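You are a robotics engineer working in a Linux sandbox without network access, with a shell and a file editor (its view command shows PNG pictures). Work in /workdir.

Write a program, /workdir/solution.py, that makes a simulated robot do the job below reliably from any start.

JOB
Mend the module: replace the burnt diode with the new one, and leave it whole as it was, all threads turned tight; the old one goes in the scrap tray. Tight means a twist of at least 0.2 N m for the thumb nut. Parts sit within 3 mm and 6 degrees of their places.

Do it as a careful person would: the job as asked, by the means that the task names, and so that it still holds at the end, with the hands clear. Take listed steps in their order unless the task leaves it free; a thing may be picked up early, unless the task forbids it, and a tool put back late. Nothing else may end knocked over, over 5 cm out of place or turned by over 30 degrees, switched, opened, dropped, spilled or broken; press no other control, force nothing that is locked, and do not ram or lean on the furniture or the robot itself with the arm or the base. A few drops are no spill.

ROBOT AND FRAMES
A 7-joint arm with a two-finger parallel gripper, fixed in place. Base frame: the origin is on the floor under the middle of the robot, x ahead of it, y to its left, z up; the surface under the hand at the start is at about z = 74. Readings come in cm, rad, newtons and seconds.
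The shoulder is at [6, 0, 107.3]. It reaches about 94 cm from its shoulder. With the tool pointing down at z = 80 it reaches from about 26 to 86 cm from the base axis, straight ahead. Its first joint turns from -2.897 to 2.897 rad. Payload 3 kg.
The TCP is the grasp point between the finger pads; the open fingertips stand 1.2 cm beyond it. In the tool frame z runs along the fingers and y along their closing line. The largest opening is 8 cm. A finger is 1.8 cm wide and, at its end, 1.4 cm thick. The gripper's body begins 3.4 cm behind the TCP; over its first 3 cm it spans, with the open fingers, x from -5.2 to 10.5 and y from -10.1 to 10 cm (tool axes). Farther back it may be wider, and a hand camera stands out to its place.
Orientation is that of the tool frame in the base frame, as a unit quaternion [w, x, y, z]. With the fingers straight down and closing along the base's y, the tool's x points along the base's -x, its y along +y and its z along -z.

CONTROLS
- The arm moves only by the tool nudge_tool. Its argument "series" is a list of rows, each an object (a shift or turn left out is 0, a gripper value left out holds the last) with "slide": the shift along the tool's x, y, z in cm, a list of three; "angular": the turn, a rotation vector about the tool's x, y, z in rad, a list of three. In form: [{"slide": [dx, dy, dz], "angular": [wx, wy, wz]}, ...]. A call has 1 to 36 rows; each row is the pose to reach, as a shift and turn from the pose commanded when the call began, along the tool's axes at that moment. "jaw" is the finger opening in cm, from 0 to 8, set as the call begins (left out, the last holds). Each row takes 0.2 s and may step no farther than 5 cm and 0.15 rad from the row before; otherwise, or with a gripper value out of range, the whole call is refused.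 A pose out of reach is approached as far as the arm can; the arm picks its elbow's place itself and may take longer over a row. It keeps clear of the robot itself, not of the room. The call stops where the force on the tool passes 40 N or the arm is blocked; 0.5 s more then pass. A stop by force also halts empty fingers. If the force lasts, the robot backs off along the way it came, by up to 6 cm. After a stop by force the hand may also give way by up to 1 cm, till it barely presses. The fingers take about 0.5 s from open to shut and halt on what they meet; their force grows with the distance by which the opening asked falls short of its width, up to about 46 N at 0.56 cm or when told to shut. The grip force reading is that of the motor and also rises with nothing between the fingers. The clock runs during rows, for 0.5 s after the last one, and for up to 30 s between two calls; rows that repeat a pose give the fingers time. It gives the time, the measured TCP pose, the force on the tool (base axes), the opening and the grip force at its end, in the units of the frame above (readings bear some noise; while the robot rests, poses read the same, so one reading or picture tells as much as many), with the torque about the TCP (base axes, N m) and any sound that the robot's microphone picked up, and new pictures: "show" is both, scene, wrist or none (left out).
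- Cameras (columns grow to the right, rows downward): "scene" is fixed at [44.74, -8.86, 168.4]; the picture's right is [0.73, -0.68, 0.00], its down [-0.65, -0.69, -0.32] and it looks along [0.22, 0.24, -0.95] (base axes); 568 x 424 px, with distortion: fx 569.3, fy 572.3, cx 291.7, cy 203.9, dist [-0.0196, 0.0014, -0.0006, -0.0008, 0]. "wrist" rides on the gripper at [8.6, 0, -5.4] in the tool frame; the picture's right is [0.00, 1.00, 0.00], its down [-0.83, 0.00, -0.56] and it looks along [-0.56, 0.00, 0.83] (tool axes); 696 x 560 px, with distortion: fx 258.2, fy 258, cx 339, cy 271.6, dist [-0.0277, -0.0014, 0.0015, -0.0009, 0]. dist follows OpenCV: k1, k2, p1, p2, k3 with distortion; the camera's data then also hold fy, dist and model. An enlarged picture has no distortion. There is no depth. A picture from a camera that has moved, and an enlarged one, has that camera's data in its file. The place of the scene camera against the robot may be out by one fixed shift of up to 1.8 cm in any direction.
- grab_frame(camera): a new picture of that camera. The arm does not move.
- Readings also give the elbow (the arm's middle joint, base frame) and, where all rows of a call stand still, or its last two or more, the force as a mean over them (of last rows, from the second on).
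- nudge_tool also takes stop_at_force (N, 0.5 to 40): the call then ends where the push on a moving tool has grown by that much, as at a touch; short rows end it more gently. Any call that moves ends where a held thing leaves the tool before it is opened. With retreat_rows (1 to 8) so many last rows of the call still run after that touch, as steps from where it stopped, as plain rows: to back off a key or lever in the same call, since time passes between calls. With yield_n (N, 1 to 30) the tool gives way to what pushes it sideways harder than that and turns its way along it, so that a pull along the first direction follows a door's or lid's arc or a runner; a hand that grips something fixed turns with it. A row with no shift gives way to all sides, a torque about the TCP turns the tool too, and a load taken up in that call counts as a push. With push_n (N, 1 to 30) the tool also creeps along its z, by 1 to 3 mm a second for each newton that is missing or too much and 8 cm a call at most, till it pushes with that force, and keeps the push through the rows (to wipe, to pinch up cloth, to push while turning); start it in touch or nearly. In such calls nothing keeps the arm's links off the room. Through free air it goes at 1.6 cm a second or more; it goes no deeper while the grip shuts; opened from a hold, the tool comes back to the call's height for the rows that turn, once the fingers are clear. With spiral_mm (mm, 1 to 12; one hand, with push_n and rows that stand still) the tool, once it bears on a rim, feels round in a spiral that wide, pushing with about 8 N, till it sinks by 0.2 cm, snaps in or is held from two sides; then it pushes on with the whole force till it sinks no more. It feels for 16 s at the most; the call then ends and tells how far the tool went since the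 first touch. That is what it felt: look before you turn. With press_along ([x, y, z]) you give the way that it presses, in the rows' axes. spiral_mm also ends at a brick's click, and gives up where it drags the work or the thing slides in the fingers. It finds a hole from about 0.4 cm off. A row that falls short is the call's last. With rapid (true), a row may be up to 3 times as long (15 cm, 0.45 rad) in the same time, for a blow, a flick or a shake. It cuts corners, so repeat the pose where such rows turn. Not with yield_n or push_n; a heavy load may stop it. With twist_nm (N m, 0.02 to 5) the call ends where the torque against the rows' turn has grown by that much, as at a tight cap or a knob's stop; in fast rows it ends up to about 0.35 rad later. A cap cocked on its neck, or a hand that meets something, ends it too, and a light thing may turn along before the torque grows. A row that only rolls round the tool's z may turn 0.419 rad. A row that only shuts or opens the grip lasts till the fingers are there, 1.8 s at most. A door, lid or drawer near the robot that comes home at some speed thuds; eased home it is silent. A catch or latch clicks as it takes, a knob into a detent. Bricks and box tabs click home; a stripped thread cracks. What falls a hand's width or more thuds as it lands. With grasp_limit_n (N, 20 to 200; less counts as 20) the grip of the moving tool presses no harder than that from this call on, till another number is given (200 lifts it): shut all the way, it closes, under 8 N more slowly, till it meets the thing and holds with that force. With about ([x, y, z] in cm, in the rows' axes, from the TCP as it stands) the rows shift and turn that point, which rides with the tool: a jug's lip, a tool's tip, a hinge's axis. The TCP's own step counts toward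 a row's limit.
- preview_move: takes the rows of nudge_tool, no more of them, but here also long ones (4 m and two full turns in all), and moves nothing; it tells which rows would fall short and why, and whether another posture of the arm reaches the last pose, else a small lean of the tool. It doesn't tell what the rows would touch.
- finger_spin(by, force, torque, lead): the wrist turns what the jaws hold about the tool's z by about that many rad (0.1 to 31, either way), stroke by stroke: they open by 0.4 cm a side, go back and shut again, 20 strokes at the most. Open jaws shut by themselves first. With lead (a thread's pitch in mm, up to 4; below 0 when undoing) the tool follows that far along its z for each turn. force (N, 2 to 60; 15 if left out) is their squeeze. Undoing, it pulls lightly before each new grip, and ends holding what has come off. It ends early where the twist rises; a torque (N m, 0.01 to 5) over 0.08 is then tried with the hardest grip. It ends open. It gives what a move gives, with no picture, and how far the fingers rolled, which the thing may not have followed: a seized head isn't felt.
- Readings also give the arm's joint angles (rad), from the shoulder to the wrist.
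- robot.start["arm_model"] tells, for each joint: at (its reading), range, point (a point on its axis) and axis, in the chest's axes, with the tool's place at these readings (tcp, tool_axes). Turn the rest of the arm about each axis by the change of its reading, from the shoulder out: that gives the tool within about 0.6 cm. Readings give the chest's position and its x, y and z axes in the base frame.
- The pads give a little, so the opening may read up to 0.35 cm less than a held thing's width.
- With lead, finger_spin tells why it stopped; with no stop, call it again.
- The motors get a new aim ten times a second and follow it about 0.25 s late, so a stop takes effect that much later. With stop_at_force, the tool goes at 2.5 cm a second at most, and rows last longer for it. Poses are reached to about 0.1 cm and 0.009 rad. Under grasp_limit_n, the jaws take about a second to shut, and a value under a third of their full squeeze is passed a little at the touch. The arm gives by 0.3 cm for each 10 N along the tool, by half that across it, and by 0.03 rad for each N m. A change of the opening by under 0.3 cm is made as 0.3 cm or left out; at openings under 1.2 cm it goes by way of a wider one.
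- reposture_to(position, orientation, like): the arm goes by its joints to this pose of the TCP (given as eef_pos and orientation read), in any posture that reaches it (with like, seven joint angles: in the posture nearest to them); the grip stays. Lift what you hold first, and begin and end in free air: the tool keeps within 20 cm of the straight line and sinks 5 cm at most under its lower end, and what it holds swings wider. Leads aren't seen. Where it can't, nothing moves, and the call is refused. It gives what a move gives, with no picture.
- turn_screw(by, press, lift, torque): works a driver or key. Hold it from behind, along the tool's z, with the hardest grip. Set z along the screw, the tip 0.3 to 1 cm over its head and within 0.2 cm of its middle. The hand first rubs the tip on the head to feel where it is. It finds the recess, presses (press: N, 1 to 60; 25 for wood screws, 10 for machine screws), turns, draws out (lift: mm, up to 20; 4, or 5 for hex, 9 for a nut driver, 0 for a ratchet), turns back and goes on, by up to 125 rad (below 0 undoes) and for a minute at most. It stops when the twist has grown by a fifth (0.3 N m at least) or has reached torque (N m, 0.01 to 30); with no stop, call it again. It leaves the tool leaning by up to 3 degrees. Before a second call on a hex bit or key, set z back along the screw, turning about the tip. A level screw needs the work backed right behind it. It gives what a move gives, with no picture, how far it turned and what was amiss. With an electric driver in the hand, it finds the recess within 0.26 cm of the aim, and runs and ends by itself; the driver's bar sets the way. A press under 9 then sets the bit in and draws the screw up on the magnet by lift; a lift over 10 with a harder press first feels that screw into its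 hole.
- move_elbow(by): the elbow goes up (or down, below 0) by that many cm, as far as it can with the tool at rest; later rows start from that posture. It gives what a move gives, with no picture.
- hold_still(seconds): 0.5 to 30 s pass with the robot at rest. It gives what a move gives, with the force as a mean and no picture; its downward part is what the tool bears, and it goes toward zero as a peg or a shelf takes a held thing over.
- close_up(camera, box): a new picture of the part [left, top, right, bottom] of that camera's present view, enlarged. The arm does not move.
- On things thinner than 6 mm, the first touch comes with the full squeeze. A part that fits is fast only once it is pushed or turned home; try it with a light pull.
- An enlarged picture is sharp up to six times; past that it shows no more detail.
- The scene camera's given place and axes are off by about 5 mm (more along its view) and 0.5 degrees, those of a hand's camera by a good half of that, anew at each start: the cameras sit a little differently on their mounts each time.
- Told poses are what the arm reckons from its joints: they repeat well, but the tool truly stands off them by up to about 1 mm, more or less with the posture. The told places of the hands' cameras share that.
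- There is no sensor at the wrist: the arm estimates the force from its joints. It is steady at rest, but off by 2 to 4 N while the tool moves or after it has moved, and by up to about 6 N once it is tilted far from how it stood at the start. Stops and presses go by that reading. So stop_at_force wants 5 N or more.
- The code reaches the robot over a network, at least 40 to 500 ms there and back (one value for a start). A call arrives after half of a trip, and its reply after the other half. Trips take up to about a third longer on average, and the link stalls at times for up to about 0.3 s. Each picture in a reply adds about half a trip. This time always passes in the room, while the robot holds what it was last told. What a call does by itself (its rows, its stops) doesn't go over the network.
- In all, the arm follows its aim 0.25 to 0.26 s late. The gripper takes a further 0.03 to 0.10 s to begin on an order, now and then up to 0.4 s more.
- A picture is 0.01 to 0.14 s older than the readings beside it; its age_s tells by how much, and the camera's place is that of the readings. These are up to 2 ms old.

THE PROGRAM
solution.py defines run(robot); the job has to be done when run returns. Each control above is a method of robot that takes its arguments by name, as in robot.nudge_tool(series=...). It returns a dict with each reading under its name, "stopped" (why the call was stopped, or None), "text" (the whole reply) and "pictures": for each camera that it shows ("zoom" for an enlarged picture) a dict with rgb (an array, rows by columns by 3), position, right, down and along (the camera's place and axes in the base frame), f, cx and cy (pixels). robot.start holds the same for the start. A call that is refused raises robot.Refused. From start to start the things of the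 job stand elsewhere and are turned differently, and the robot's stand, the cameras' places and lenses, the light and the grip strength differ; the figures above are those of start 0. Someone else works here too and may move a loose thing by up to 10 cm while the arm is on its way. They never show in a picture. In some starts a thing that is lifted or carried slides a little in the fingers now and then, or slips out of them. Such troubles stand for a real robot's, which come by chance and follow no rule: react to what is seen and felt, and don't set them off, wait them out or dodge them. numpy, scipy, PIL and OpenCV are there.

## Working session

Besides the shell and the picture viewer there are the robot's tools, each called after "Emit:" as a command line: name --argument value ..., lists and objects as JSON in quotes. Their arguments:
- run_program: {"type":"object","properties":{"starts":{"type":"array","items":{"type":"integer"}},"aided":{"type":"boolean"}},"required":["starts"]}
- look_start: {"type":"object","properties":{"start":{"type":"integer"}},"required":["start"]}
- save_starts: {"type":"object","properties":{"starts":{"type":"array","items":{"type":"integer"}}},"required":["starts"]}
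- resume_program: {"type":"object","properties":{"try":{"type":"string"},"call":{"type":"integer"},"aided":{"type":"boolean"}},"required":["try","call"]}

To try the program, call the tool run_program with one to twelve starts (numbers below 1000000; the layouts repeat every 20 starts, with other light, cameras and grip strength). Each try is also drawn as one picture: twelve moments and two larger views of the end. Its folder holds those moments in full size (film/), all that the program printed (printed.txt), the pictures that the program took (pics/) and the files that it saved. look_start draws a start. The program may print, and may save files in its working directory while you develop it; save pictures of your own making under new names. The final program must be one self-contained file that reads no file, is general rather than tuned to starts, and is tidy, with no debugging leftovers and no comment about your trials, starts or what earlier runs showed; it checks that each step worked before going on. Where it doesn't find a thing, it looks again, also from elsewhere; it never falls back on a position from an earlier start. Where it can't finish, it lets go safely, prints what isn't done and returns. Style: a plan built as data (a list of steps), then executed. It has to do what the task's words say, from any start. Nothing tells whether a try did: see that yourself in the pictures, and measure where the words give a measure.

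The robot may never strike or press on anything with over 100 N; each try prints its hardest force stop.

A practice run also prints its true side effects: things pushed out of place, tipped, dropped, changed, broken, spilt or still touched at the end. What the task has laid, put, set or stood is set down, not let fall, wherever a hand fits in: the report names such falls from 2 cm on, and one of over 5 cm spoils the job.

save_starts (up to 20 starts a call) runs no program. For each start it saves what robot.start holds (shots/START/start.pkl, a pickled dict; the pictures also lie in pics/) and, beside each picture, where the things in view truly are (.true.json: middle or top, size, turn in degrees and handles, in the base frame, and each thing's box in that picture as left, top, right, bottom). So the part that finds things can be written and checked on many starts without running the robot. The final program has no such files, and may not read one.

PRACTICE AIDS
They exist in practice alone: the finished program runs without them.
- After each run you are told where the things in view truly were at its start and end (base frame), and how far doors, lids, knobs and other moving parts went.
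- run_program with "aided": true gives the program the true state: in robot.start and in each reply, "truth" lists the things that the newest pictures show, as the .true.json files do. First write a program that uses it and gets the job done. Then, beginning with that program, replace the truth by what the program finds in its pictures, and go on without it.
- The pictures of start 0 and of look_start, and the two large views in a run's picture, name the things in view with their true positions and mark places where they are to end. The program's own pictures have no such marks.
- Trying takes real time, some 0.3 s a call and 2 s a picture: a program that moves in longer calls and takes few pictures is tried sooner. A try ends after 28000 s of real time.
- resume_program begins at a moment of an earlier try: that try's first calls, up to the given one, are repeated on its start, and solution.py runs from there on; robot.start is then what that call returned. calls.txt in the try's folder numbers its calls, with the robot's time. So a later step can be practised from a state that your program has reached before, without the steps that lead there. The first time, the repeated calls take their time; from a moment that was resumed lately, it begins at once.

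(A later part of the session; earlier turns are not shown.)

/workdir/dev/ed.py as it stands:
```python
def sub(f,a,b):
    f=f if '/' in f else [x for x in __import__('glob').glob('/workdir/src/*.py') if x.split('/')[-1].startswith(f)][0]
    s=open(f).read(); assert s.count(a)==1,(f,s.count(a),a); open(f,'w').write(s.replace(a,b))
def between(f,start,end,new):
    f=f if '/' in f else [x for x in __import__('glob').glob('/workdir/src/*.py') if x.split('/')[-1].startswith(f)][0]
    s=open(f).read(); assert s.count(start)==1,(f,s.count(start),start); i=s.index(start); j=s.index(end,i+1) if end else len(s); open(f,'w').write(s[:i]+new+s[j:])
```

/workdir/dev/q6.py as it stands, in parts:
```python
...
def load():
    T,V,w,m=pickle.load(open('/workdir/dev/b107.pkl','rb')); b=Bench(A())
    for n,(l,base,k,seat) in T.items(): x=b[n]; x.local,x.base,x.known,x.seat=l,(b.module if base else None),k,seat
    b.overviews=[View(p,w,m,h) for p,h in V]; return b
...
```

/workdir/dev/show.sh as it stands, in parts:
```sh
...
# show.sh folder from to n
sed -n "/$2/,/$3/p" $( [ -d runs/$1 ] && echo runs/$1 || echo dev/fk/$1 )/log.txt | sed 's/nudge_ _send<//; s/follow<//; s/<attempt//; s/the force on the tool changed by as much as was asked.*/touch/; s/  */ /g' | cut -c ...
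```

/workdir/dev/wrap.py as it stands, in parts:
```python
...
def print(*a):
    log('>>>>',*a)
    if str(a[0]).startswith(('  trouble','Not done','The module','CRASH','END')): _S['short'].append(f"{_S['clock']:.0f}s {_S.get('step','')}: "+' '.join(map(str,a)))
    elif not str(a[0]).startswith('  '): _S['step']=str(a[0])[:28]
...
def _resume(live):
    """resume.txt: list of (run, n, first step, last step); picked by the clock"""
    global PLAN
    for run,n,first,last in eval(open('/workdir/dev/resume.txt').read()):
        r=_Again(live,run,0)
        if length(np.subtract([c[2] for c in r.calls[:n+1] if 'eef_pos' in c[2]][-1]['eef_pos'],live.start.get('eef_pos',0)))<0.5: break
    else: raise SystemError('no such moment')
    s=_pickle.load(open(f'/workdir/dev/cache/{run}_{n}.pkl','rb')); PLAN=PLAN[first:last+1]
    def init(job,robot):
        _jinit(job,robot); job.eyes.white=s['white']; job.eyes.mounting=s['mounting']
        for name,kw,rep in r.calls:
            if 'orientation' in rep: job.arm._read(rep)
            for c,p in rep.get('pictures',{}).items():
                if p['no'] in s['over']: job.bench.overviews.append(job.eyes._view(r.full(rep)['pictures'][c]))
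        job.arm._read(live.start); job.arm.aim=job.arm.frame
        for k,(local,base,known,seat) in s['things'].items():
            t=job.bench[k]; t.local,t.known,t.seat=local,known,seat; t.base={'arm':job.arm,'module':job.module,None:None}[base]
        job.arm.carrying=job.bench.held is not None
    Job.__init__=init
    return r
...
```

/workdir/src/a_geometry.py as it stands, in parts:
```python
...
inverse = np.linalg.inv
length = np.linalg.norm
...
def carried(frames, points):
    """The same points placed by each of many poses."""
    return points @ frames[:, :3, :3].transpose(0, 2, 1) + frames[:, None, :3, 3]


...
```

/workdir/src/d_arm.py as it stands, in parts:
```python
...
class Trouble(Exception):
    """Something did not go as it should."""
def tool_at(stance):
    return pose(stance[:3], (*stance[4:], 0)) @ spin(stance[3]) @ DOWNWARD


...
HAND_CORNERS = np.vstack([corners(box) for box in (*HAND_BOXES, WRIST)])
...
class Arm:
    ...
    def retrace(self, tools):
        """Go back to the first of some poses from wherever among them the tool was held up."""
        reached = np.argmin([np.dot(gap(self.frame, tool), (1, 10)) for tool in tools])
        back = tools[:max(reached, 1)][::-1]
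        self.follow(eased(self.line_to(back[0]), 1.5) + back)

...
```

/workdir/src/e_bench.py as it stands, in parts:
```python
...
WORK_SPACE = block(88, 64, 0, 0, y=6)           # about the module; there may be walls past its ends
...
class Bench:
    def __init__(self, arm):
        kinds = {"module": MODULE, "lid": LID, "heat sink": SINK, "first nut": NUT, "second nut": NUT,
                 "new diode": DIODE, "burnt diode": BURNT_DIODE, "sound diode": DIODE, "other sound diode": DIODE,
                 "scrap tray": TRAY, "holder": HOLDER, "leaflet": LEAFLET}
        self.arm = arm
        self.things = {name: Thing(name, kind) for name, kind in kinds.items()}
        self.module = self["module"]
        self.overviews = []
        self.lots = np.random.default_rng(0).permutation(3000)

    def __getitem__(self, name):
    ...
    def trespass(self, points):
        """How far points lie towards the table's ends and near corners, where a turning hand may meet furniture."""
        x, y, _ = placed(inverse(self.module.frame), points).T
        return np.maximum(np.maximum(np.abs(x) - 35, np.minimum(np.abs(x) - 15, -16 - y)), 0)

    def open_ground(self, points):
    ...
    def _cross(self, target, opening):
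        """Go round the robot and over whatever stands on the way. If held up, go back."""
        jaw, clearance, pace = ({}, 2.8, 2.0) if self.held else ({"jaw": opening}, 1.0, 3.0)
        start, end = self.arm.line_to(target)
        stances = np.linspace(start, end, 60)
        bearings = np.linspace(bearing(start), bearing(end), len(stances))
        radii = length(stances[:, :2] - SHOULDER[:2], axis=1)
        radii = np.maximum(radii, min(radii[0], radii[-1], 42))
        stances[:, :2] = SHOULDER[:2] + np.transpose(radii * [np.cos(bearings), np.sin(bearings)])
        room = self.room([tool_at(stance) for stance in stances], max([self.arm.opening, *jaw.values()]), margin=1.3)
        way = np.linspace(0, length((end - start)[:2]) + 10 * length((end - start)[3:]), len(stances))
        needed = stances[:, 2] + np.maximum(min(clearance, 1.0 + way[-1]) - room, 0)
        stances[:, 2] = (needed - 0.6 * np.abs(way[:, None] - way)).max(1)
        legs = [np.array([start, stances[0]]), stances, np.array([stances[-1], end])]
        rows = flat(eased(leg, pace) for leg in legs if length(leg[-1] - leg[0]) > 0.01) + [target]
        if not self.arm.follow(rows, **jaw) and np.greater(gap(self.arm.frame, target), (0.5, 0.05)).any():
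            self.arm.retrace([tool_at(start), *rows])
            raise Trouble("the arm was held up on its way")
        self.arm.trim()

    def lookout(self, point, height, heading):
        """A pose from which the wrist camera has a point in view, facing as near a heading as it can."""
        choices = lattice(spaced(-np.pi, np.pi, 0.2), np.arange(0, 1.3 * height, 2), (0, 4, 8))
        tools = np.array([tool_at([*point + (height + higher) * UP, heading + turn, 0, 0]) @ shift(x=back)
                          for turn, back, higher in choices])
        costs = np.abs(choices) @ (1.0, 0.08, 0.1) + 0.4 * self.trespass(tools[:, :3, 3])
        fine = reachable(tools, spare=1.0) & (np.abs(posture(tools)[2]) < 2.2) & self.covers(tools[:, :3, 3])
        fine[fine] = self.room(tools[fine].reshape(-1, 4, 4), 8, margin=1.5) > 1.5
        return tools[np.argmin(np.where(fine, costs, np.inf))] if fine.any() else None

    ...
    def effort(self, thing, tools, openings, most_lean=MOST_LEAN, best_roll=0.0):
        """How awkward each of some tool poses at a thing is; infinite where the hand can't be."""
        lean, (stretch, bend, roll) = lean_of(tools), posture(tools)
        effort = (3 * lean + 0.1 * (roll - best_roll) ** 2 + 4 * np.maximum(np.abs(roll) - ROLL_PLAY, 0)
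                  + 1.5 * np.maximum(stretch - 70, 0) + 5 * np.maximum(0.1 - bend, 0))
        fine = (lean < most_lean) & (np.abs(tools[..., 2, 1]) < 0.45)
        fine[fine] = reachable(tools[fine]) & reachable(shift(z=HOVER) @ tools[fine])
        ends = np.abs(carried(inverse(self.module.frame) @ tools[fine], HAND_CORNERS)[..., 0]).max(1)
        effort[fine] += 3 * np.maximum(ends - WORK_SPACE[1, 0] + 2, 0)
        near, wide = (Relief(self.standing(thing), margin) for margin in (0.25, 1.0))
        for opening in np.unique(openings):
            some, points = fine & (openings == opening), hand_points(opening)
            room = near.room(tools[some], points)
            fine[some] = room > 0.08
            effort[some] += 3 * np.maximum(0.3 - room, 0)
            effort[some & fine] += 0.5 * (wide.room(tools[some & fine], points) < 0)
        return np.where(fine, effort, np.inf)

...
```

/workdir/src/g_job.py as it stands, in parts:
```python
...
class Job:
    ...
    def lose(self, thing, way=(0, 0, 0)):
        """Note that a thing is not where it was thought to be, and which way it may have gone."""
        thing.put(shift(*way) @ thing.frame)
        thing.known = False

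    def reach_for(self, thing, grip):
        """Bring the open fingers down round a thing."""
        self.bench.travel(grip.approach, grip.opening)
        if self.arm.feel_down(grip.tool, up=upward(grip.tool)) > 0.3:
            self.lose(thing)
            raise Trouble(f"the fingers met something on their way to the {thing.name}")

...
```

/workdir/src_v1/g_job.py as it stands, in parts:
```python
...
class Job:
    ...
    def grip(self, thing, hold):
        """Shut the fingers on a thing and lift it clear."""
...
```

```bash
cd /workdir && grep -n "trouble\|DROP" runs/050_start178/log.txt | cut -c1-160; echo; grep -n "trouble\|DROP" runs/050_start173/log.txt | cut -c1-160; echo; awk '/#38[0-9]\]|#39[0-9]\]|#40[0-9]\]/' runs/050_start178/log.txt | sed 's/nudge_ _send<//; s/follow<//; s/<attempt//; s/  */ /g' | cut -c1-260 | head -50
```

```text
184:[ 372.1 #138] !!!! DROP lid [32.38 44.4  83.61]
187:[ 374.6 #140] >>>>   trouble: induced drop
259:[ 488.2 #192] !!!! DROP burnt diode [33.72 43.68 84.99]
262:[ 490.7 #194] >>>>   trouble: induced drop
413:[ 768.4 #300] !!!! DROP new diode [29.05 79.38 80.13]
416:[ 770.9 #302] >>>>   trouble: induced drop
553:[1065.2 #393] >>>>   trouble: the fingers met something on their way to the new diode
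579:[1114.2 #410] >>>>   trouble: the fingers met something on their way to the new diode
606:[1162.7 #427] >>>>   trouble: the fingers met something on their way to the new diode
633:[1210.0 #444] >>>>   trouble: the fingers met something on their way to the new diode
660:[1254.8 #461] >>>>   trouble: the fingers met something on their way to the new diode

183:[ 327.3 #132] !!!! DROP burnt diode [35.69 49.45 84.12]
186:[ 329.5 #134] >>>>   trouble: induced drop
271:[ 452.9 #188] !!!! DROP new diode [18.68 74.75 78.81]
274:[ 455.1 #190] >>>>   trouble: induced drop
303:[ 500.3 #210] >>>>   trouble: it slipped out of the fingers
393:[ 691.8 #270] >>>>   trouble: it slipped out of the fingers
401:[ 714.0 #278] >>>>   trouble: the arm was held up on its way
408:[ 733.5 #286] >>>>   trouble: the arm was held up on its way
415:[ 752.4 #294] >>>>   trouble: the arm was held up on its way
422:[ 771.4 #302] >>>>   trouble: the arm was held up on its way
429:[ 790.5 #310] >>>>   trouble: the arm was held up on its way
436:[ 809.9 #318] >>>>   trouble: the arm was held up on its way

[1032.6 #380] fit fit_simplest<_fit_loose<check pic [127] share 0.25 change [-0.36 0.71 0. 0. 0. 7.34] 0.1s
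[1036.7 #381] _dfollow 14 {'jaw': 8.0} [ 9.63 47.73 86.54] F [0.6, 2.1, -2.3] w 7.99 0.1 q7 0.518
[1040.7 #383] _dfollow 14 {'jaw': 8.0} [ 9.69 47.68 86.53] F [-0.4, 0.4, -0.3] w 7.99 0.1 q7 -0.929
[1046.7 #385] _dfollow 13 {'jaw': 8.0} [ 3.28 50.31 84. ] F [0.8, -0.3, -3.4] w 7.99 0.0 q7 0.468
[1051.1 #387] _dfollow 16 {'jaw': 8.0} [ 8.84 47.92 84.01] F [-1.4, 0.3, -3.2] w 7.99 0.0 q7 -1.215
[1051.1 #388] fit _fit_seated<_identify<find pic [130, 131] share 0.00 change [-0. 0. 0. 0. 0. 0.] 0.0s
[1051.1 #388] fit _identify<find<locate pic [130, 131] share 0.76 change [-0.01 0.02 -0.05 0.35 1.43 1.98] 0.1s
[1051.1 #388] fit _identify<find<locate pic [130, 131] share 0.72 change [-0.01 0.01 0. -0. -0. 0.05] 0.1s
[1051.1 #388] fit _identify<find<locate pic [130, 131] share 0.72 change [ 0.01 -0.01 0.03 0.25 0.56 -0.3 ] 0.1s
[1051.1 #388] fit _identify<find<locate pic [130, 131] share 0.67 change [-0. 0.01 0. 0. -0. 1.53] 0.1s
[1051.1 #388] fit _identify<find<locate pic [130, 131] share 0.71 change [ 0.01 0.02 -0.01 0.6 0.59 2.19] 0.1s
[1051.1 #388] fit _identify<find<locate pic [130, 131] share 0.69 change [-0. 0. 0. 0. -0. -0.02] 0.1s
[1051.1 #388] fit _identify<find<locate pic [130, 131] share 0.58 change [ 0.01 -0.01 -0.01 0.53 1.62 0.78] 0.1s
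[1051.1 #388] fit _identify<find<locate pic [130, 131] share 0.61 change [ 0.02 -0.01 0. -0. -0. -1.04] 0.1s
[1051.1 #388] put new diode note<_identify<find [ 4.6 50.63 74.9 8.95 -89.68 8.95] err [0.08 0.16 0. ] yaw 113.9 tilt 90
[1061.1 #389] _dfollow 26 {'jaw': np.float64(4.5)} [ 2.23 50.14 79.93] F [0.4, -0.9, -1.3] w 4.5 0.1 q7 2.047
[1061.1 #390] fit fit_simplest<_fit_loose<check pic [132] share 0.99 change [ 0.16 -0.02 0. -0. -0. -0.66] 0.1s
[1061.1 #390] put new diode check<look_closely<pick [ 4.77 50.58 74.9 8.43 -89.71 8.43] err [0.24 0.13 0. ] yaw 113.2 tilt 90
[1063.1 #391] _dfollow 2 {'jaw': np.float64(2.5)} [ 2.37 50.15 79.92] F [-0.1, -0.6, -2.5] w 2.5 0.1 q7 2.061
[1064.2 #392] _dfollow 2 {} [ 2.37 50.15 79.91] F [-0.1, -0.6, -2.5] w 2.5 0.0 q7 2.061
[1065.2 #393] _dfollow 13 {'stop_at_force': 6.0} [ 2.37 50.14 79.91] F [-0.1, -0.8, -2.6] w 2.5 0.2 q7 2.061 MISS [0.02 0.02 4.05]
[1065.2 #393] put new diode lose<reach_for<pick [ 4.77 50.58 74.9 8.43 -89.71 8.43] err [0.24 0.13 0. ] yaw 113.2 tilt 90
[1065.2 #393] >>>> trouble: the fingers met something on their way to the new diode
[1066.5 #394] set_jaw<let_go 2 {'jaw': 3.8} [ 2.42 50.1 79.91] F [-0.1, -0.4, -2.8] w 3.8 0.1 q7 2.061
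[1068.9 #395] _dfollow 8 {} [ 2.39 50.14 83.89] F [0.5, -1.3, -3.3] w 3.8 0.0 q7 2.047
[1072.5 #396] _dfollow 14 {'jaw': 8.0} [ 2.87 50.26 86.54] F [0.9, 0.6, -1.9] w 7.99 0.1 q7 0.489
[1076.5 #398] _dfollow 14 {'jaw': 8.0} [11.08 44.63 86.54] F [-0.6, 0.1, -1.6] w 7.99 0.0 q7 -1.112
[1083.7 #400] _dfollow 14 {'jaw': 8.0} [ 3.34 50.32 83.87] F [0.8, -0.6, -0.4] w 7.99 0.0 q7 0.447
[1088.1 #402] _dfollow 16 {'jaw': 8.0} [ 8.75 47.94 83.9 ] F [-1.2, 0.0, -1.7] w 7.99 0.0 q7 -1.239
[1088.1 #403] fit _fit_seated<_identify<find pic [135, 136] share 0.00 change [-0. 0. 0. 0. 0. 0.] 0.0s
[1088.1 #403] fit _identify<find<locate pic [135, 136] share 0.65 change [-0.01 0.01 -0.01 0.65 0.19 0.87] 0.1s
[1088.1 #403] fit _identify<find<locate pic [135, 136] share 0.70 change [-0.02 0.02 0. 0. 0. 0.04] 0.1s
[1088.1 #403] fit _identify<find<locate pic [135, 136] share 0.58 change [ 0.05 0.13 -0.25 0.65 0.53 0.3 ] 0.1s
[1088.1 #403] fit _identify<find<locate pic [135, 136] share 0.56 change [-0.09 -0.12 0. -0. 0. 0.27] 0.1s
[1088.1 #403] fit _identify<find<locate pic [135, 136] share 0.68 change [ 0.01 0.04 -0.04 -0.27 0.9 2.8 ] 0.1s
[1088.1 #403] fit _identify<find<locate pic [135, 136] share 0.62 change [-0.02 0.01 0. 0. 0. -0.09] 0.1s
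[1088.1 #403] fit _identify<find<locate pic [135, 136] share 0.37 change [ -0.27 0.14 -0.31 -0.69 -10.29 -4.37] 0.1s
[1088.1 #403] put new diode note<_identify<find [ 4.6 50.62 74.9 8.68 -89.7 8.68] err [0.08 0.16 0. ] yaw -108.6 tilt 90
[1094.3 #404] _dfollow 12 {'jaw': 8.0} [32.45 44.63 86.01] F [-1.5, -3.1, -2.7] w 7.99 0.1 q7 -1.339
[1094.3 #405] fit inspect<bring<seat pic [137] share 0.86 change [0.01 0.02 0. 0. 0. 0.05] 0.1s
[1094.3 #405] put module inspect<bring<seat [ 32.47 44.57 74. 0. 0. -50.08] err [0.17 0.07 0.05] yaw -0.1 tilt 0
[1105.1 #406] _dfollow 23 {'jaw': np.float64(4.5)} [ 2.43 50.06 79.94] F [0.1, -1.7, -3.9] w 4.5 0.1 q7 2.058 MISS [ 0.24 -0.09 0.08]
[1105.1 #407] fit fit_simplest<_fit_loose<check pic [138] share 1.00 change [ 0.12 -0.01 0. 0. 0. -0.37] 0.0s
[1105.1 #407] put new diode check<look_closely<pick [ 4.73 50.6 74.9 8.39 -89.72 8.39] err [0.2 0.15 0. ] yaw -109.0 tilt 90
[1112.1 #408] _dfollow 2 {'jaw': np.float64(2.5)} [ 2.48 50.06 79.86] F [-0.3, -1.7, -4.8] w 2.5 0.1 q7 2.061 MISS [ 0.17 -0.08 0. ]
[1113.3 #409] _dfollow 2 {} [ 2.48 50.06 79.86] F [-0.4, -1.7, -4.7] w 2.5 0.1 q7 2.061 MISS [ 0.17 -0.08 0. ]
```

```bash
cd /workdir && cat > dev/t_r.py <<'E'
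import pickle,sys
c=pickle.load(open('/workdir/runs/050_start178/calls.pkl','rb'))
for n in (389,392,393,406,410):
    print(n,c[n][0],{k:v for k,v in c[n][1].items() if k!='series'}); print(c[n][2]['text'][:900]); print()
E
python dev/t_r.py
```

```text
389 nudge_tool {'jaw': np.float64(4.5)}
clock: 1061.1
eef_pos: [2.23, 50.14, 79.93]
orientation: [0.294, -0.109, 0.949, 0.024]
wrist_force: [0.4, -0.9, -1.3]
wrist_torque: [0.17, -0.04, 0.05]
grip_width: 4.5
finger_force: 0.1
joint angles: [2.578, 0.604, -0.778, 2.339, -0.428, 0.459, 2.047]
elbow: [-10.19, 17.09, 130.02]
joints allow a turn about the tool's z of: [0.0, -6.109]
chest position: [-0.0, -0.01, 107.3]
chest axes: [[1.0, 0.0, 0.0], [0.0, 1.0, 0.0], [0.0, 0.0, 1.0]]

392 nudge_tool {}
clock: 1064.2
eef_pos: [2.37, 50.15, 79.91]
orientation: [0.297, -0.1, 0.949, 0.024]
wrist_force: [-0.1, -0.6, -2.5]
wrist_torque: [0.08, -0.21, 0.04]
grip_width: 2.5
finger_force: 0.0
joint angles: [2.583, 0.609, -0.782, 2.335, -0.422, 0.466, 2.061]
elbow: [-10.3, 17.12, 129.92]
joints allow a turn about the tool's z of: [0.0, -6.109]
chest position: [-0.0, -0.01, 107.3]
chest axes: [[1.0, 0.0, 0.0], [0.0, 1.0, 0.0], [0.0, 0.0, 1.0]]

393 nudge_tool {'stop_at_force': 6.0}
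clock: 1065.2
eef_pos: [2.37, 50.14, 79.91]
orientation: [0.297, -0.1, 0.949, 0.024]
wrist_force: [-0.1, -0.8, -2.6]
wrist_torque: [0.09, -0.21, 0.05]
grip_width: 2.5
finger_force: 0.2
joint angles: [2.583, 0.609, -0.782, 2.335, -0.422, 0.466, 2.061]
elbow: [-10.3, 17.12, 129.92]
out of reach, approached as far as the arm can: row 1 (row 1: the arm would meet the robot's body; short by 0.4 cm and 0.0 rad)
joints allow a turn about the tool's z of: [0.0, -6.109]
chest position: [-0.0, -0.01, 107.3]
chest axes: [[1.0, 0.0, 0.0], [0.0, 1.0, 0.0], [0.0, 0.0, 1.0]]

406 nudge_tool {'jaw': np.float64(4.5)}
clock: 1105.1
eef_pos: [2.43, 50.06, 79.94]
orientation: [0.298, -0.103, 0.949, 0.023]
wrist_force: [0.1, -1.7, -3.9]
wrist_torque: [0.09, -0.16, 0.13]
grip_width: 4.5
finger_force: 0.1
joint angles: [2.583, 0.606, -0.784, 2.339, -0.429, 0.463, 2.058]
elbow: [-10.21, 17.0, 129.9]
out of reach, approached as far as the arm can: row 22 (row 22: the arm would meet the robot's body; short by 0.3 cm and 0.017 rad)
joints allow a turn about the tool's z of: [0.0, -6.109]
chest position: [-0.01, -0.01, 107.3]
chest axes: [[1.0, 0.0001, 0.0], [-0.0001, 1.0, 0.0], [0.0, 0.0, 1.0]]

410 nudge_tool {'stop_at_force': 6.0}
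clock: 1114.2
eef_pos: [2.48, 50.06, 79.86]
orientation: [0.295, -0.099, 0.95, 0.025]
wrist_force: [-0.5, -1.7, -4.6]
wrist_torque: [0.14, -0.27, 0.12]
grip_width: 2.5
finger_force: 0.0
joint angles: [2.578, 0.606, -0.782, 2.34, -0.424, 0.457, 2.061]
elbow: [-10.22, 17.1, 129.89]
out of reach, approached as far as the arm can: row 1 (row 1: the arm would meet the robot's body; short by 0.4 cm and 0.0 rad)
joints allow a turn about the tool's z of: [0.0, -6.109]
chest position: [-0.0, -0.01, 107.3]
chest axes: [[1.0, 0.0, 0.0], [0.0, 1.0, 0.0], [0.0, 0.0, 1.0]]
```

```bash
cd /workdir && cp -r src src_v8 && cat > dev/p1.py <<'E'
from ed import *
sub('e_','''        self.overviews = []
''','''        self.overviews = []
        self.barred = np.empty((0, 4, 4))
''')
sub('e_','''np.maximum(np.maximum(np.abs(x) - 35, np.minimum(np.abs(x) - 15, -16 - y)), 0)
''','''np.maximum(np.maximum(np.abs(x) - 32, np.minimum(np.abs(x) - 15, -16 - y)), 0)

    def bar(self, tool):
        """Remember a pose that the hand could not get to."""
        self.barred = np.vstack([self.barred, tool[None]])

    def hazard(self, tools):
        """What speaks against tool poses: a hand that is past the table's ends, or near where it could not get to."""
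        ends = np.abs(carried(inverse(self.module.frame) @ tools, HAND_CORNERS)[..., 0]).max(1)
        likeness = sum(np.exp(-length((tools - tool) * (6, 6, 6, 1), axis=(1, 2)) / 8) for tool in self.barred)
        return 3 * np.maximum(ends - WORK_SPACE[1, 0] + 2, 0) + 6 * likeness
''')
sub('e_','''            self.arm.retrace([tool_at(start), *rows])
''','''            self.bar(target)
            self.arm.retrace([tool_at(start), *rows])
''')
sub('e_','''0.4 * self.trespass(tools[:, :3, 3])
''','''0.4 * self.trespass(tools[:, :3, 3]) + self.hazard(tools)
''')
sub('e_','''        ends = np.abs(carried(inverse(self.module.frame) @ tools[fine], HAND_CORNERS)[..., 0]).max(1)
        effort[fine] += 3 * np.maximum(ends - WORK_SPACE[1, 0] + 2, 0)
''','''        effort[fine] += self.hazard(tools[fine])
''')
sub('g_','''            self.lose(thing)
            raise Trouble(f"the fingers met something''','''            self.bench.bar(grip.tool)
            self.lose(thing)
            raise Trouble(f"the fingers met something''')
E
cd dev && PYTHONPATH=$PYTHONPATH:. python p1.py && cd .. && sed -i 's/        likeness = sum(np.exp/        nearness = sum(np.exp/; s/+ 6 \* likeness$/+ 6 * nearness/' src/e_bench.py && grep -n "nearness" src/e_bench.py && grep -n "self.barred = np.empty" src/e_bench.py && sed -i 's/self.barred = np.empty((0, 4, 4))/self.barred = []                        # tool poses that the hand could not get to/' src/e_bench.py && python - <<'E'
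import sys; sys.path.insert(0,'/workdir/dev')
from ed import *
between('e_','    def bar(self, tool):','    def hazard','')
sub('e_','self.bar(target)','self.barred.append(target)')
sub('g_','self.bench.bar(grip.tool)','self.bench.barred.append(grip.tool)')
E
diff -r src src_v8; echo "[('050_start173',272,10,10),('050_start178',389,10,10)]" > dev/resume.txt; dev/mk.sh; sed -n 386,402p runs/050_start173/log.txt | cut -c1-220; sed -n 270,275p runs/050_start173/calls.txt; ls runs | grep 050
```

```text
189:        nearness = sum(np.exp(-length((tools - tool) * (6, 6, 6, 1), axis=(1, 2)) / 8) for tool in self.barred)
190:        return 3 * np.maximum(ends - WORK_SPACE[1, 0] + 2, 0) + 6 * nearness
138:        self.barred = np.empty((0, 4, 4))
diff -r src/e_bench.py src_v8/e_bench.py
138d137
<         self.barred = []                        # tool poses that the hand could not get to
180,186c179
<         return np.maximum(np.maximum(np.abs(x) - 32, np.minimum(np.abs(x) - 15, -16 - y)), 0)
< 
<     def hazard(self, tools):
<         """What speaks against tool poses: a hand that is past the table's ends, or near where it could not get to."""
<         ends = np.abs(carried(inverse(self.module.frame) @ tools, HAND_CORNERS)[..., 0]).max(1)
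<         nearness = sum(np.exp(-length((tools - tool) * (6, 6, 6, 1), axis=(1, 2)) / 8) for tool in self.barred)
<         return 3 * np.maximum(ends - WORK_SPACE[1, 0] + 2, 0) + 6 * nearness
---
>         return np.maximum(np.maximum(np.abs(x) - 35, np.minimum(np.abs(x) - 15, -16 - y)), 0)
222d214
<             self.barred.append(target)
232c224
<         costs = np.abs(choices) @ (1.0, 0.08, 0.1) + 0.4 * self.trespass(tools[:, :3, 3]) + self.hazard(tools)
---
>         costs = np.abs(choices) @ (1.0, 0.08, 0.1) + 0.4 * self.trespass(tools[:, :3, 3])
246c238,239
<         effort[fine] += self.hazard(tools[fine])
---
>         ends = np.abs(carried(inverse(self.module.frame) @ tools[fine], HAND_CORNERS)[..., 0]).max(1)
>         effort[fine] += 3 * np.maximum(ends - WORK_SPACE[1, 0] + 2, 0)
diff -r src/g_job.py src_v8/g_job.py
38d37
<             self.bench.barred.append(grip.tool)
[ 672.9 #265]      nudge_ _send<follow<_dfollow 2 {'jaw': np.float64(2.5000000000000004)} [10.38 68.17 79.7 ] F [-0.1, 0.1, 1.3] w 2.49 0.0 q7 -0.578
[ 673.9 #266]      nudge_ _send<follow<_dfollow 2 {} [10.38 68.17 79.7 ] F [-0.2, 0.2, 1.2] w 2.49 0.3 q7 -0.578
[ 677.1 #267]      nudge_ _send<follow<_dfollow 13 {'stop_at_force': 6.0} [10.42 68.09 75.72] F [0.2, -0.9, 0.7] w 2.49 0.0 q7 -0.571
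[ 678.3 #268]      nudge_ _send<set_jaw<seize 2 {'jaw': 0} [10.43 68.09 75.73] F [0.3, -0.8, 0.8] w 1.12 42.5 q7 -0.571
[ 678.3 #268]   put new diode seize<pick<bring hand [  10.27   68.28   76.7  -163.11   75.86    0.11] err [ 0.06 -0.01 -0.05] yaw -0.9 tilt 180
[ 680.2 #269]      nudge_ _send<follow<_dfollow 6 {} [10.36 68.11 77.71] F [0.4, -0.7, -0.8] w 1.12 42.0 q7 -0.572
[ 691.8 #270]      nudge_ _send<follow<_dfollow 24 {} [ 5.84 63.07 79.85] F [-1.4, -1.4, -0.2] w 0.0 32.9 q7 -0.468 stopped in row 19: the held thing left the tool; the commanded pose is now the measured one
[ 691.8 #270] >>>>   trouble: it slipped out of the fingers
[ 691.8 #270]   put new diode lose<recover<attempt  [   5.05   62.52   80.14 -134.9   -28.29  -69.67] err [ 3.55 -6.46  4.84] yaw -65.7 tilt 90
[ 693.0 #271]      nudge_ _send<set_jaw<let_go 2 {'jaw': 1.3} [ 5.85 63.07 79.86] F [-1.4, -1.5, -0.1] w 1.3 0.1 q7 -0.468
[ 695.2 #272]      nudge_ _send<follow<_dfollow 8 {} [ 6.29 62.28 83.79] F [-1.9, -2.3, -0.8] w 1.3 0.1 q7 -0.541
[ 701.5 #273]      nudge_ _send<follow<_dfollow 28 {'jaw': 8.0} [ 6.42 63.58 86.53] F [1.0, 0.2, 0.3] w 7.99 0.2 q7 0.672
[ 705.1 #275]      nudge_ _send<follow<_dfollow 14 {'jaw': 8.0} [ 6.37 63.54 86.53] F [-0.4, -0.4, -1.0] w 7.99 0.0 q7 -0.702
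[ 710.6 #277]      nudge_ _send<follow<_dfollow 14 {'jaw': 8.0} [ 1.68 65.85 83.9 ] F [1.4, -3.6, 1.1] w 7.99 0.1 q7 0.511 stopped in row 12: the force on the tool passed its limit at 40 N (the readings are from after th
[ 714.0 #278]      nudge_ _send<follow<_dfollow 14 {} [ 6.34 63.62 86.57] F [-1.0, 0.6, 0.0] w 7.99 0.1 q7 -0.682
[ 714.0 #278] >>>>   trouble: the arm was held up on its way
[ 715.0 #279]      nudge_ _send<set_jaw<let_go 2 {'jaw': 8} [ 6.35 63.62 86.55] F [-1.1, 0.5, 0.0] w 7.99 0.0 q7 -0.681
270 691.8 s nudge_tool
271 693.0 s nudge_tool
272 695.2 s nudge_tool
273 701.5 s nudge_tool
274 701.6 s close_up
275 705.1 s nudge_tool
050_start164
050_start165
050_start167
050_start169
050_start170
050_start171
050_start173
050_start174
050_start178
050_start180
```

Emit:
resume_program --try "050_start173" --call 272 --aided true

```text
start 173: the program ran to its end; ended at 1243 s after 211 calls; force stops 0; side effects: none; picture: runs/051_start173/film.png
truly, at the start (base frame, cm): upturned module middle [35.4, 49.4, 77.1], turned -48.0 degrees; diode box lid middle [35.4, 49.4, 77.8], turned -48.0 degrees; diode middle [18.6, 74.7, 75.3], turned -13.0 degrees; thumb nut middle [32.0, 53.2, 80.1], turned -48.0 degrees; thumb nut middle [38.7, 45.7, 80.1], turned -48.0 degrees; scrap tray top [57.3, 33.0, 74.4], turned -45.0 degrees; diode holder middle [23.3, 69.7, 74.8], turned -45.0 degrees
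truly, at the end (base frame, cm): upturned module middle [35.3, 49.7, 77.1], turned -48.0 degrees; heat sink middle [10.2, 52.6, 74.6], turned -49.0 degrees; diode box lid middle [44.4, 24.6, 75.6], turned -138.0 degrees; diode middle [33.5, 51.8, 76.5], turned -48.0 degrees; diode middle [35.3, 49.7, 76.5], turned -48.0 degrees; diode middle [37.1, 47.7, 76.5], turned -48.0 degrees; thumb nut middle [24.2, 52.5, 75.3], turned -79.0 degrees; thumb nut middle [32.2, 43.6, 75.3], turned -32.0 degrees; burnt diode middle [57.2, 31.9, 75.0], turned 0.0 degrees; scrap tray top [57.3, 33.0, 74.4], turned -45.0 degrees; scrap tray middle [57.3, 33.0, 75.4], turned -45.0 degrees; diode holder middle [23.3, 69.7, 74.8], turned -45.0 degrees; leaflet middle [45.4, 75.2, 87.3], turned -44.0 degrees
923s plug in the new diode:   trouble: it slipped out of the fingers
1007s plug in the new diode:   trouble: it slipped out of the fingers
1240s plug in the new diode: The module is mended.
1243s plug in the new diode: END cpu 136s mem 252
```

Emit:
resume_program --try "050_start178" --call 389 --aided true

```text
start 178: the program ran to its end; ended at 1229 s after 67 calls; force stops 0; side effects: none; picture: runs/052_start178/film.png
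truly, at the start (base frame, cm): upturned module middle [32.2, 44.3, 77.1], turned -51.0 degrees; diode box lid middle [32.2, 44.3, 77.8], turned -51.0 degrees; diode middle [30.0, 79.6, 75.3], turned -70.0 degrees; thumb nut middle [29.0, 48.2, 80.1], turned -51.0 degrees; thumb nut middle [35.4, 40.4, 80.1], turned -51.0 degrees; scrap tray top [53.7, 29.4, 74.4], turned -45.0 degrees; scrap tray middle [53.7, 29.4, 75.4], turned -45.0 degrees; leaflet middle [57.9, 67.4, 87.3], turned -41.0 degrees
truly, at the end (base frame, cm): upturned module middle [31.9, 44.5, 77.1], turned -50.0 degrees; heat sink middle [42.3, 22.2, 74.6], turned -140.0 degrees; diode box lid middle [10.9, 62.3, 75.6], turned -51.0 degrees; diode middle [30.1, 46.5, 76.5], turned -50.0 degrees; diode middle [31.9, 44.5, 76.5], turned -50.0 degrees; diode middle [33.6, 42.4, 76.5], turned -50.0 degrees; thumb nut middle [19.8, 48.7, 75.3], turned -85.0 degrees; thumb nut middle [29.5, 37.3, 75.3], turned -57.0 degrees; burnt diode middle [54.0, 28.8, 75.3], turned 91.0 degrees; scrap tray top [53.8, 29.4, 74.4], turned -45.0 degrees; scrap tray middle [53.8, 29.4, 75.4], turned -45.0 degrees; diode holder middle [19.8, 66.2, 74.8], turned -45.0 degrees
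1076s plug in the new diode:   trouble: the fingers met something on their way to the new diode
1120s plug in the new diode:   trouble: the fingers met something on their way to the new diode
1225s plug in the new diode: The module is mended.
1228s plug in the new diode: END cpu 28s mem 255
```

```bash
cd /workdir && grep -n "slipped\|DROP\|put heat sink" runs/050_start174/log.txt | cut -c1-200 | sed -n 1,60p
```

```text
126:[ 253.7 #97] !!!! DROP lid [30.5  65.68 83.72]
173:[ 322.1 #132]   put heat sink seize<pick<put_aside hand [ 30.48  65.64  77.8    0.12  -0.   -43.94] err [-0.02  0.04 -0.  ] yaw 0.1 tilt 0
175:[ 324.8 #133] >>>>   trouble: it slipped out of the fingers
176:[ 324.8 #133]   put heat sink lose<recover<attempt  [ 30.51  65.62  81.57   0.12  -0.   -43.94] err [-0.09  0.02  3.77] yaw -0.9 tilt 0
184:[ 347.6 #143]   put heat sink note<_identify<find  [ 30.53  65.6   77.79   0.42  -0.16 -43.5 ] err [-0.08 -0.01 -0.01] yaw -0.5 tilt 0
185:[ 347.6 #143]   put heat sink note<_identify<find hand [ 30.5   65.66  77.8    0.     0.   -44.07] err [-0.1   0.06 -0.  ] yaw -1.1 tilt 0
193:[ 359.4 #149]   put heat sink seize<pick<put_aside hand [ 30.5   65.64  77.8   -0.     0.   -43.69] err [-0.1   0.04 -0.  ] yaw -0.7 tilt 0
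200:[ 369.7 #153]   put heat sink check_in_hand<hover<set_down hand [ 53.61  38.65  76.99  -0.41   0.13 136.51] err [ 0.   -0.04 -0.01] yaw -0.5 tilt 0
203:[ 374.4 #155]   put heat sink leave<set_down<put_aside  [ 53.64  38.49  74.     0.     0.   136.09] err [-0.06 -0.11  0.  ] yaw 0.1 tilt 1
223:[ 402.6 #170] !!!! DROP burnt diode [30.48 65.67 83.45]
293:[ 498.9 #213] !!!! DROP new diode [10.49 75.78 77.76]
437:[ 766.3 #309]   put heat sink check<look_closely<pick  [ 53.66  38.56  74.     0.     0.   136.07] err [-0.04 -0.04  0.  ] yaw 0.1 tilt 0
442:[ 773.2 #313]   put heat sink seize<pick<bring hand [ 53.68  38.58  74.    -0.15   0.15 135.95] err [-0.02 -0.01  0.  ] yaw -0.0 tilt 0
445:[ 780.4 #315] >>>>   trouble: it slipped out of the fingers
446:[ 780.4 #315]   put heat sink lose<recover<attempt  [ 33.26  62.62  83.01  -0.12  -0.24 -62.01] err [-7.24 -1.18  8.41] yaw -9.0 tilt 180
461:[ 803.9 #325]   put heat sink note<_identify<find  [  40.36   63.84   75.76  -81.41 -160.46    2.26] err [-0.15  0.03 -0.04] yaw 179.2 tilt 180
467:[ 814.6 #329]   put heat sink check<look_closely<pick  [  40.4    63.81   75.76  -80.64 -160.86    2.26] err [-0.11  0.   -0.04] yaw 179.8 tilt 180
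472:[ 823.8 #333]   put heat sink seize<pick<bring hand [  40.4    63.81   75.76  -79.49 -160.41    4.65] err [-0.03 -0.01 -0.04] yaw -179.7 tilt 180
478:[ 832.6 #336]   put heat sink check_in_hand<hover<set_down hand [   1.91   75.67   78.54  -68.14 -165.97   -0.05] err [-0.09 -0.03 -0.06] yaw 179.4 tilt 177
481:[ 837.9 #338]   put heat sink leave<set_down<bring  [  2.    75.72  75.2   67.49 166.87   0.  ] err [-0.1  -0.08 -0.1 ] yaw 180.0 tilt 177
489:[ 850.9 #344]   put heat sink check<look_closely<pick  [  1.97  75.7   75.2   67.44 166.89   0.  ] err [-0.13 -0.1  -0.1 ] yaw 180.0 tilt 177
494:[ 860.6 #348]   put heat sink seize<pick<bring hand [  2.    75.73  75.2   68.73 166.24   0.54] err [0.01 0.03 0.  ] yaw -179.9 tilt 180
500:[ 864.4 #351]   put heat sink check_in_hand<hover<set_down hand [   1.92   75.64   78.45  -67.61 -166.42    0.27] err [-0.08 -0.06 -0.05] yaw 179.8 tilt 179
503:[ 869.7 #353]   put heat sink leave<set_down<bring  [  1.98  75.68  75.2   67.44 166.89   0.  ] err [-0.12 -0.12  0.  ] yaw 180.0 tilt 179
511:[ 883.2 #359]   put heat sink check<look_closely<pick  [  2.01  75.76  75.2   67.6  166.82   0.  ] err [-0.09 -0.04  0.  ] yaw 179.9 tilt 180
516:[ 892.9 #363]   put heat sink seize<pick<bring hand [  2.01  75.77  75.2   68.73 166.24   0.54] err [0.01 0.07 0.  ] yaw 179.1 tilt 180
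518:[ 894.3 #364] >>>>   trouble: it slipped out of the fingers
519:[ 894.3 #364]   put heat sink lose<recover<attempt  [  2.03  75.76  76.91  68.68 166.13   0.54] err [ 0.03 -0.04  1.71] yaw -179.9 tilt 180
535:[ 917.5 #374]   put heat sink note<_identify<find  [  1.9   75.72  75.2  166.12 -69.31  -0.  ] err [-0.1  -0.08  0.  ] yaw -0.3 tilt 180
543:[ 936.1 #380]   put heat sink lose<drag<look_closely  [  2.41  73.17  75.2  166.12 -69.31  -0.  ] err [ 0.41 -2.63  0.  ] yaw -0.3 tilt 180
559:[ 959.9 #390]   put heat sink note<_identify<find  [   2.34   73.25   75.2  -166.21   69.11    0.  ] err [-0.06 -0.05  0.  ] yaw -0.2 tilt 180
562:[ 968.2 #392]   put heat sink check<look_closely<pick  [   2.32   73.27   75.2  -166.29   68.91    0.  ] err [-0.08 -0.03  0.  ] yaw -0.0 tilt 180
567:[ 978.2 #396]   put heat sink seize<pick<bring hand [  2.35  73.31  75.2  166.7  -62.87  -1.42] err [ 0.04 -0.01  0.  ] yaw -1.3 tilt 179
569:[ 979.6 #397] >>>>   trouble: it slipped out of the fingers
570:[ 979.6 #397]   put heat sink lose<recover<attempt  [  2.34  73.31  76.91 166.7  -62.87  -1.42] err [-0.07  0.09  1.71] yaw -0.3 tilt 180
586:[1002.7 #407]   put heat sink note<_identify<find  [   2.27   73.14   75.2  -168.22   64.05    0.  ] err [-0.13 -0.06  0.  ] yaw -0.7 tilt 180
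594:[1021.7 #413]   put heat sink lose<drag<look_closely  [   2.78   70.59   75.2  -168.22   64.05    0.  ] err [ 0.38 -2.71  0.  ] yaw -0.7 tilt 180
610:[1046.3 #423]   put heat sink note<_identify<find  [  2.75  70.87  75.2  168.28 -63.89   0.  ] err [-0.05 -0.03  0.  ] yaw -0.6 tilt 180
613:[1053.2 #425]   put heat sink check<look_closely<pick  [  2.76  70.88  75.2  168.38 -63.62   0.  ] err [-0.04 -0.02  0.  ] yaw -0.4 tilt 180
618:[1063.7 #429]   put heat sink seize<pick<bring hand [  2.77  70.9   75.2  168.5  -57.53  -1.07] err [ 0.05 -0.02  0.  ] yaw 0.3 tilt 180
624:[1068.6 #432]   put heat sink check_in_hand<hover<set_down hand [  1.86  75.69  78.5  166.21 -68.71  -0.04] err [-0.14 -0.01  0.  ] yaw 0.1 tilt 178
627:[1073.6 #434]   put heat sink leave<set_down<bring  [  1.97  75.69  75.2  166.88 -67.46  -0.  ] err [-0.13 -0.01  0.  ] yaw -0.0 tilt 178
635:[1086.3 #440]   put heat sink check<look_closely<pick  [  2.02  75.7   75.2  167.   -67.17  -0.  ] err [-0.08 -0.    0.  ] yaw 0.2 tilt 178
640:[1096.3 #444]   put heat sink seize<pick<bring hand [   2.04   75.71   75.2  -169.64   58.1    -0.36] err [ 0.04 -0.08  0.  ] yaw -0.8 tilt 180
646:[1100.2 #447]   put heat sink check_in_hand<hover<set_down hand [   1.82   75.71   78.45 -167.2    66.28   -0.43] err [-0.08  0.01 -0.05] yaw -0.2 tilt 180
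649:[1105.4 #449]   put heat sink leave<set_down<bring  [  1.97  75.68  75.2  166.89 -67.44  -0.  ] err [-0.13 -0.02  0.  ] yaw -0.0 tilt 180
657:[1118.5 #455]   put heat sink check<look_closely<pick  [  2.37  76.07  75.2  167.49 -65.93  -0.  ] err [0.27 0.37 0.  ] yaw 1.0 tilt 180
660:[1123.0 #457]   put heat sink check<look_closely<pick  [  2.38  76.08  75.2  167.49 -65.93  -0.  ] err [0.28 0.38 0.  ] yaw 1.0 tilt 180
665:[1132.1 #461]   put heat sink seize<pick<bring hand [  2.4   76.1   75.2  166.8  -67.66  -0.18] err [-0.1  0.1 -0. ] yaw -0.2 tilt 180
671:[1136.0 #464]   put heat sink check_in_hand<hover<set_down hand [   1.93   75.67   78.42 -166.4    68.54    0.75] err [-0.08 -0.03 -0.08] yaw -0.8 tilt 180
674:[1141.2 #466]   put heat sink leave<set_down<bring  [  1.99  75.69  75.2  166.88 -67.45   0.  ] err [-0.11 -0.11  0.  ] yaw -0.0 tilt 180
682:[1153.8 #472]   put heat sink check<look_closely<pick  [  2.07  75.77  75.2  167.06 -67.03   0.  ] err [-0.03 -0.03  0.  ] yaw 0.3 tilt 180
687:[1163.2 #476]   put heat sink seize<pick<bring hand [  2.11  75.81  75.2  160.23 -78.69  -1.25] err [-0.   0.1 -0. ] yaw 0.7 tilt 180
693:[1167.3 #479]   put heat sink check_in_hand<hover<set_down hand [  1.91  75.57  78.46 166.25 -68.98   0.02] err [-0.09 -0.03 -0.04] yaw -0.1 tilt 179
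696:[1172.3 #481]   put heat sink leave<set_down<bring  [  1.98  75.68  75.2  166.9  -67.42   0.  ] err [-0.12 -0.12  0.  ] yaw 0.0 tilt 179
704:[1186.0 #487]   put heat sink check<look_closely<pick  [  2.03  75.77  75.2  166.95 -67.28   0.  ] err [-0.07 -0.03  0.  ] yaw 0.1 tilt 180
709:[1195.2 #491]   put heat sink seize<pick<bring hand [  2.05  75.79  75.2  166.02 -69.25  -0.  ] err [-0.05  0.08  0.  ] yaw -0.3 tilt 180
715:[1198.8 #494]   put heat sink check_in_hand<hover<set_down hand [   1.9    75.61   78.38 -166.85   67.1     0.81] err [-0.1   0.01 -0.02] yaw -0.8 tilt 180
718:[1204.0 #496]   put heat sink leave<set_down<bring  [  1.98  75.67  75.2  166.88 -67.47   0.  ] err [-0.12 -0.13  0.  ] yaw -1.0 tilt 180
726:[1216.4 #502]   put heat sink check<look_closely<pick  [  2.04  75.75  75.2  166.92 -67.36   0.  ] err [-0.06 -0.05  0.  ] yaw -1.0 tilt 180
```

```bash
cd /workdir && L=runs/050_start174/log.txt; for n in module lid "first nut" "second nut" "burnt diode" "new diode" "scrap tray" holder leaflet; do head -462 $L | grep "put $n " | tail -1 | cut -c1-170; done; tail -3 $L | cut -c1-300; grep -m3 "colours map_table" $L; python - <<'E'
import pickle
s=pickle.load(open('/workdir/dev/cache/050_start173_272.pkl','rb'))
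print(s['over'],s['white']); 
for k,v in s['things'].items(): print(k,v[1],v[2],None if v[3] is None else v[3][:3,3].round(2).tolist()+[v[3][0,0].round()])
E
sed -n 455,468p $L | cut -c1-200
```

```text
[ 759.5 #306]   put module inspect<bring<seat  [ 30.45  65.56  74.     0.     0.   -44.  ] err [-0.05 -0.04  0.05] yaw -0.0 tilt 0
[ 299.8 #120]   put lid leave<set_down<put_aside  [  40.79   42.53   74.     -0.     -0.   -134.18] err [-0.11 -0.07  0.  ] yaw -0.2 tilt 0
[ 141.0 #56]   put first nut leave<set_down<put_aside  [ 21.57  65.49  74.6    0.     0.   135.89] err [-0.13 -0.01 -0.05] yaw -160.1 tilt 0
[ 238.3 #88]   put second nut leave<set_down<put_aside  [  35.49   54.08   74.6    -0.     -0.   -163.8 ] err [-0.01 -0.02 -0.05] yaw -171.8 tilt 0
[ 479.1 #204]   put burnt diode note<_identify<find  [ 55.04  51.75  75.    84.73 -35.84 -35.84] err [-0.13  0.01  0.  ] yaw -0.9 tilt 90
[ 731.4 #292]   put new diode check_in_hand<hover<bring hand [ 30.46  65.61  82.77  -0.06  -0.03 -43.67] err [ 0.06 -0.09 -0.08] yaw 0.3 tilt 1
[ 453.5 #192]   put scrap tray spot_large<scrap<attempt  [ 54.34  51.3   74.     0.     0.   -45.65] err [0.54 0.7  0.  ] yaw -0.6 tilt 0
[  23.7 #18]   put holder spot_large<map_table<survey  [ 18.95  88.4   74.     0.     0.   -44.93] err [-0.85  1.    0.  ] yaw 0.1 tilt 0
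[  23.7 #18]   put leaflet map_table<survey<survey  [ 47.36  74.84  74.     0.     0.   -54.18] err [ 0.18 -0.21 -0.05] yaw -1.2 tilt 0
[2578.7 #1168]      nudge_ _send<follow<_dfollow 14 {'jaw': 8.0} [ 1.17 61.03 98.94] F [-0.5, 1.3, 1.0] w 8.0 0.0 q7 -0.407
[2578.7 #1168] mounting [-0.1   0.06  0.29 -0.14 -0.64  0.01] {'scene': array([191.62, 190.  , 181.97], dtype=float32), 'wrist': array([193.5, 191. , 179. ])}
[2578.7 #1168] >>>> END cpu 461s mem 270
[  23.7 #18]    colours map_table<survey<survey [5, 7, 9, 11] 0.66 [ 47.36  74.84  74.     0.     0.   -54.18]
[5, 7, 9, 11] {'scene': array([192.72928, 190.     , 177.45528], dtype=float32), 'wrist': array([181. , 179.5, 168. ])}
module None True None
lid None True [0.0, 0.0, 2.2, np.float64(1.0)]
heat sink None True [0.0, 0.0, 3.8, np.float64(1.0)]
first nut None True [-5.0, 0.0, 5.4, np.float64(1.0)]
second nut None True [5.0, 0.0, 5.4, np.float64(1.0)]
new diode None False [0.0, 0.0, 1.1, np.float64(1.0)]
burnt diode None True [0.0, 0.0, 1.1, np.float64(1.0)]
sound diode module True [-2.7, 0.0, 1.1, np.float64(1.0)]
other sound diode module True [2.7, 0.0, 1.1, np.float64(1.0)]
scrap tray None True None
holder None True None
leaflet None True None
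[ 803.9 #325] fit _identify<find<locate pic [83, 84] share 0.69 change [ 0.01 -0.01  0.   -0.    0.    0.28] 0.1s
[ 803.9 #325] fit _identify<find<locate pic [83, 84] share 0.75 change [ 0.01  0.03 -0.06  0.64 -1.24  0.08] 0.1s
[ 803.9 #325] fit _identify<find<locate pic [83, 84] share 0.69 change [ 0.02 -0.01  0.    0.    0.    0.29] 0.1s
[ 803.9 #325] fit _identify<find<locate pic [83, 84] share 0.44 change [ 0.02  0.2  -0.18  5.87 -1.44  2.03] 0.1s
[ 803.9 #325] fit _identify<find<locate pic [83, 84] share 0.54 change [ 0.07 -0.08 -0.01 -0.09 -0.41 -0.18] 0.1s
[ 803.9 #325] fit _identify<find<locate pic [83, 84] share 0.50 change [-0.   -0.01  0.    0.   -0.    0.38] 0.1s
[ 803.9 #325]   put heat sink note<_identify<find  [  40.36   63.84   75.76  -81.41 -160.46    2.26] err [-0.15  0.03 -0.04] yaw 179.2 tilt 180
[ 809.4 #326]      nudge_ _send<follow<_dfollow 7 {'jaw': 8.0} [30.43 65.56 86.06] F [1.4, 1.1, -0.1] w 8.0 0.1 q7 -0.972
[ 809.4 #327] fit inspect<bring<seat pic [85] share 0.86 change [ 0.    0.03  0.    0.    0.   -0.04] 0.1s
[ 809.4 #327]   put module inspect<bring<seat  [ 30.45  65.59  74.     0.     0.   -44.04] err [-0.05 -0.01  0.05] yaw -0.0 tilt 0
[ 814.6 #328]      nudge_ _send<follow<_dfollow 9 {'jaw': np.float64(6.5)} [41.76 62.42 80.16] F [-0.3, 1.7, 1.1] w 6.51 0.0 q7 -1.012
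[ 814.6 #329] fit fit_simplest<_fit_loose<check pic [86] share 0.74 change [ 0.04 -0.03  0.   -0.    0.    0.55] 0.1s
[ 814.6 #329]   put heat sink check<look_closely<pick  [  40.4    63.81   75.76  -80.64 -160.86    2.26] err [-0.11  0.   -0.04] yaw 179.8 tilt 180
[ 818.3 #330]      nudge_ _send<follow<_dfollow 2 {'jaw': np.float64(4.2)} [41.76 62.43 80.18] F [-0.3, 1.8, 1.1] w 4.21 0.0 q7 -1.012
```

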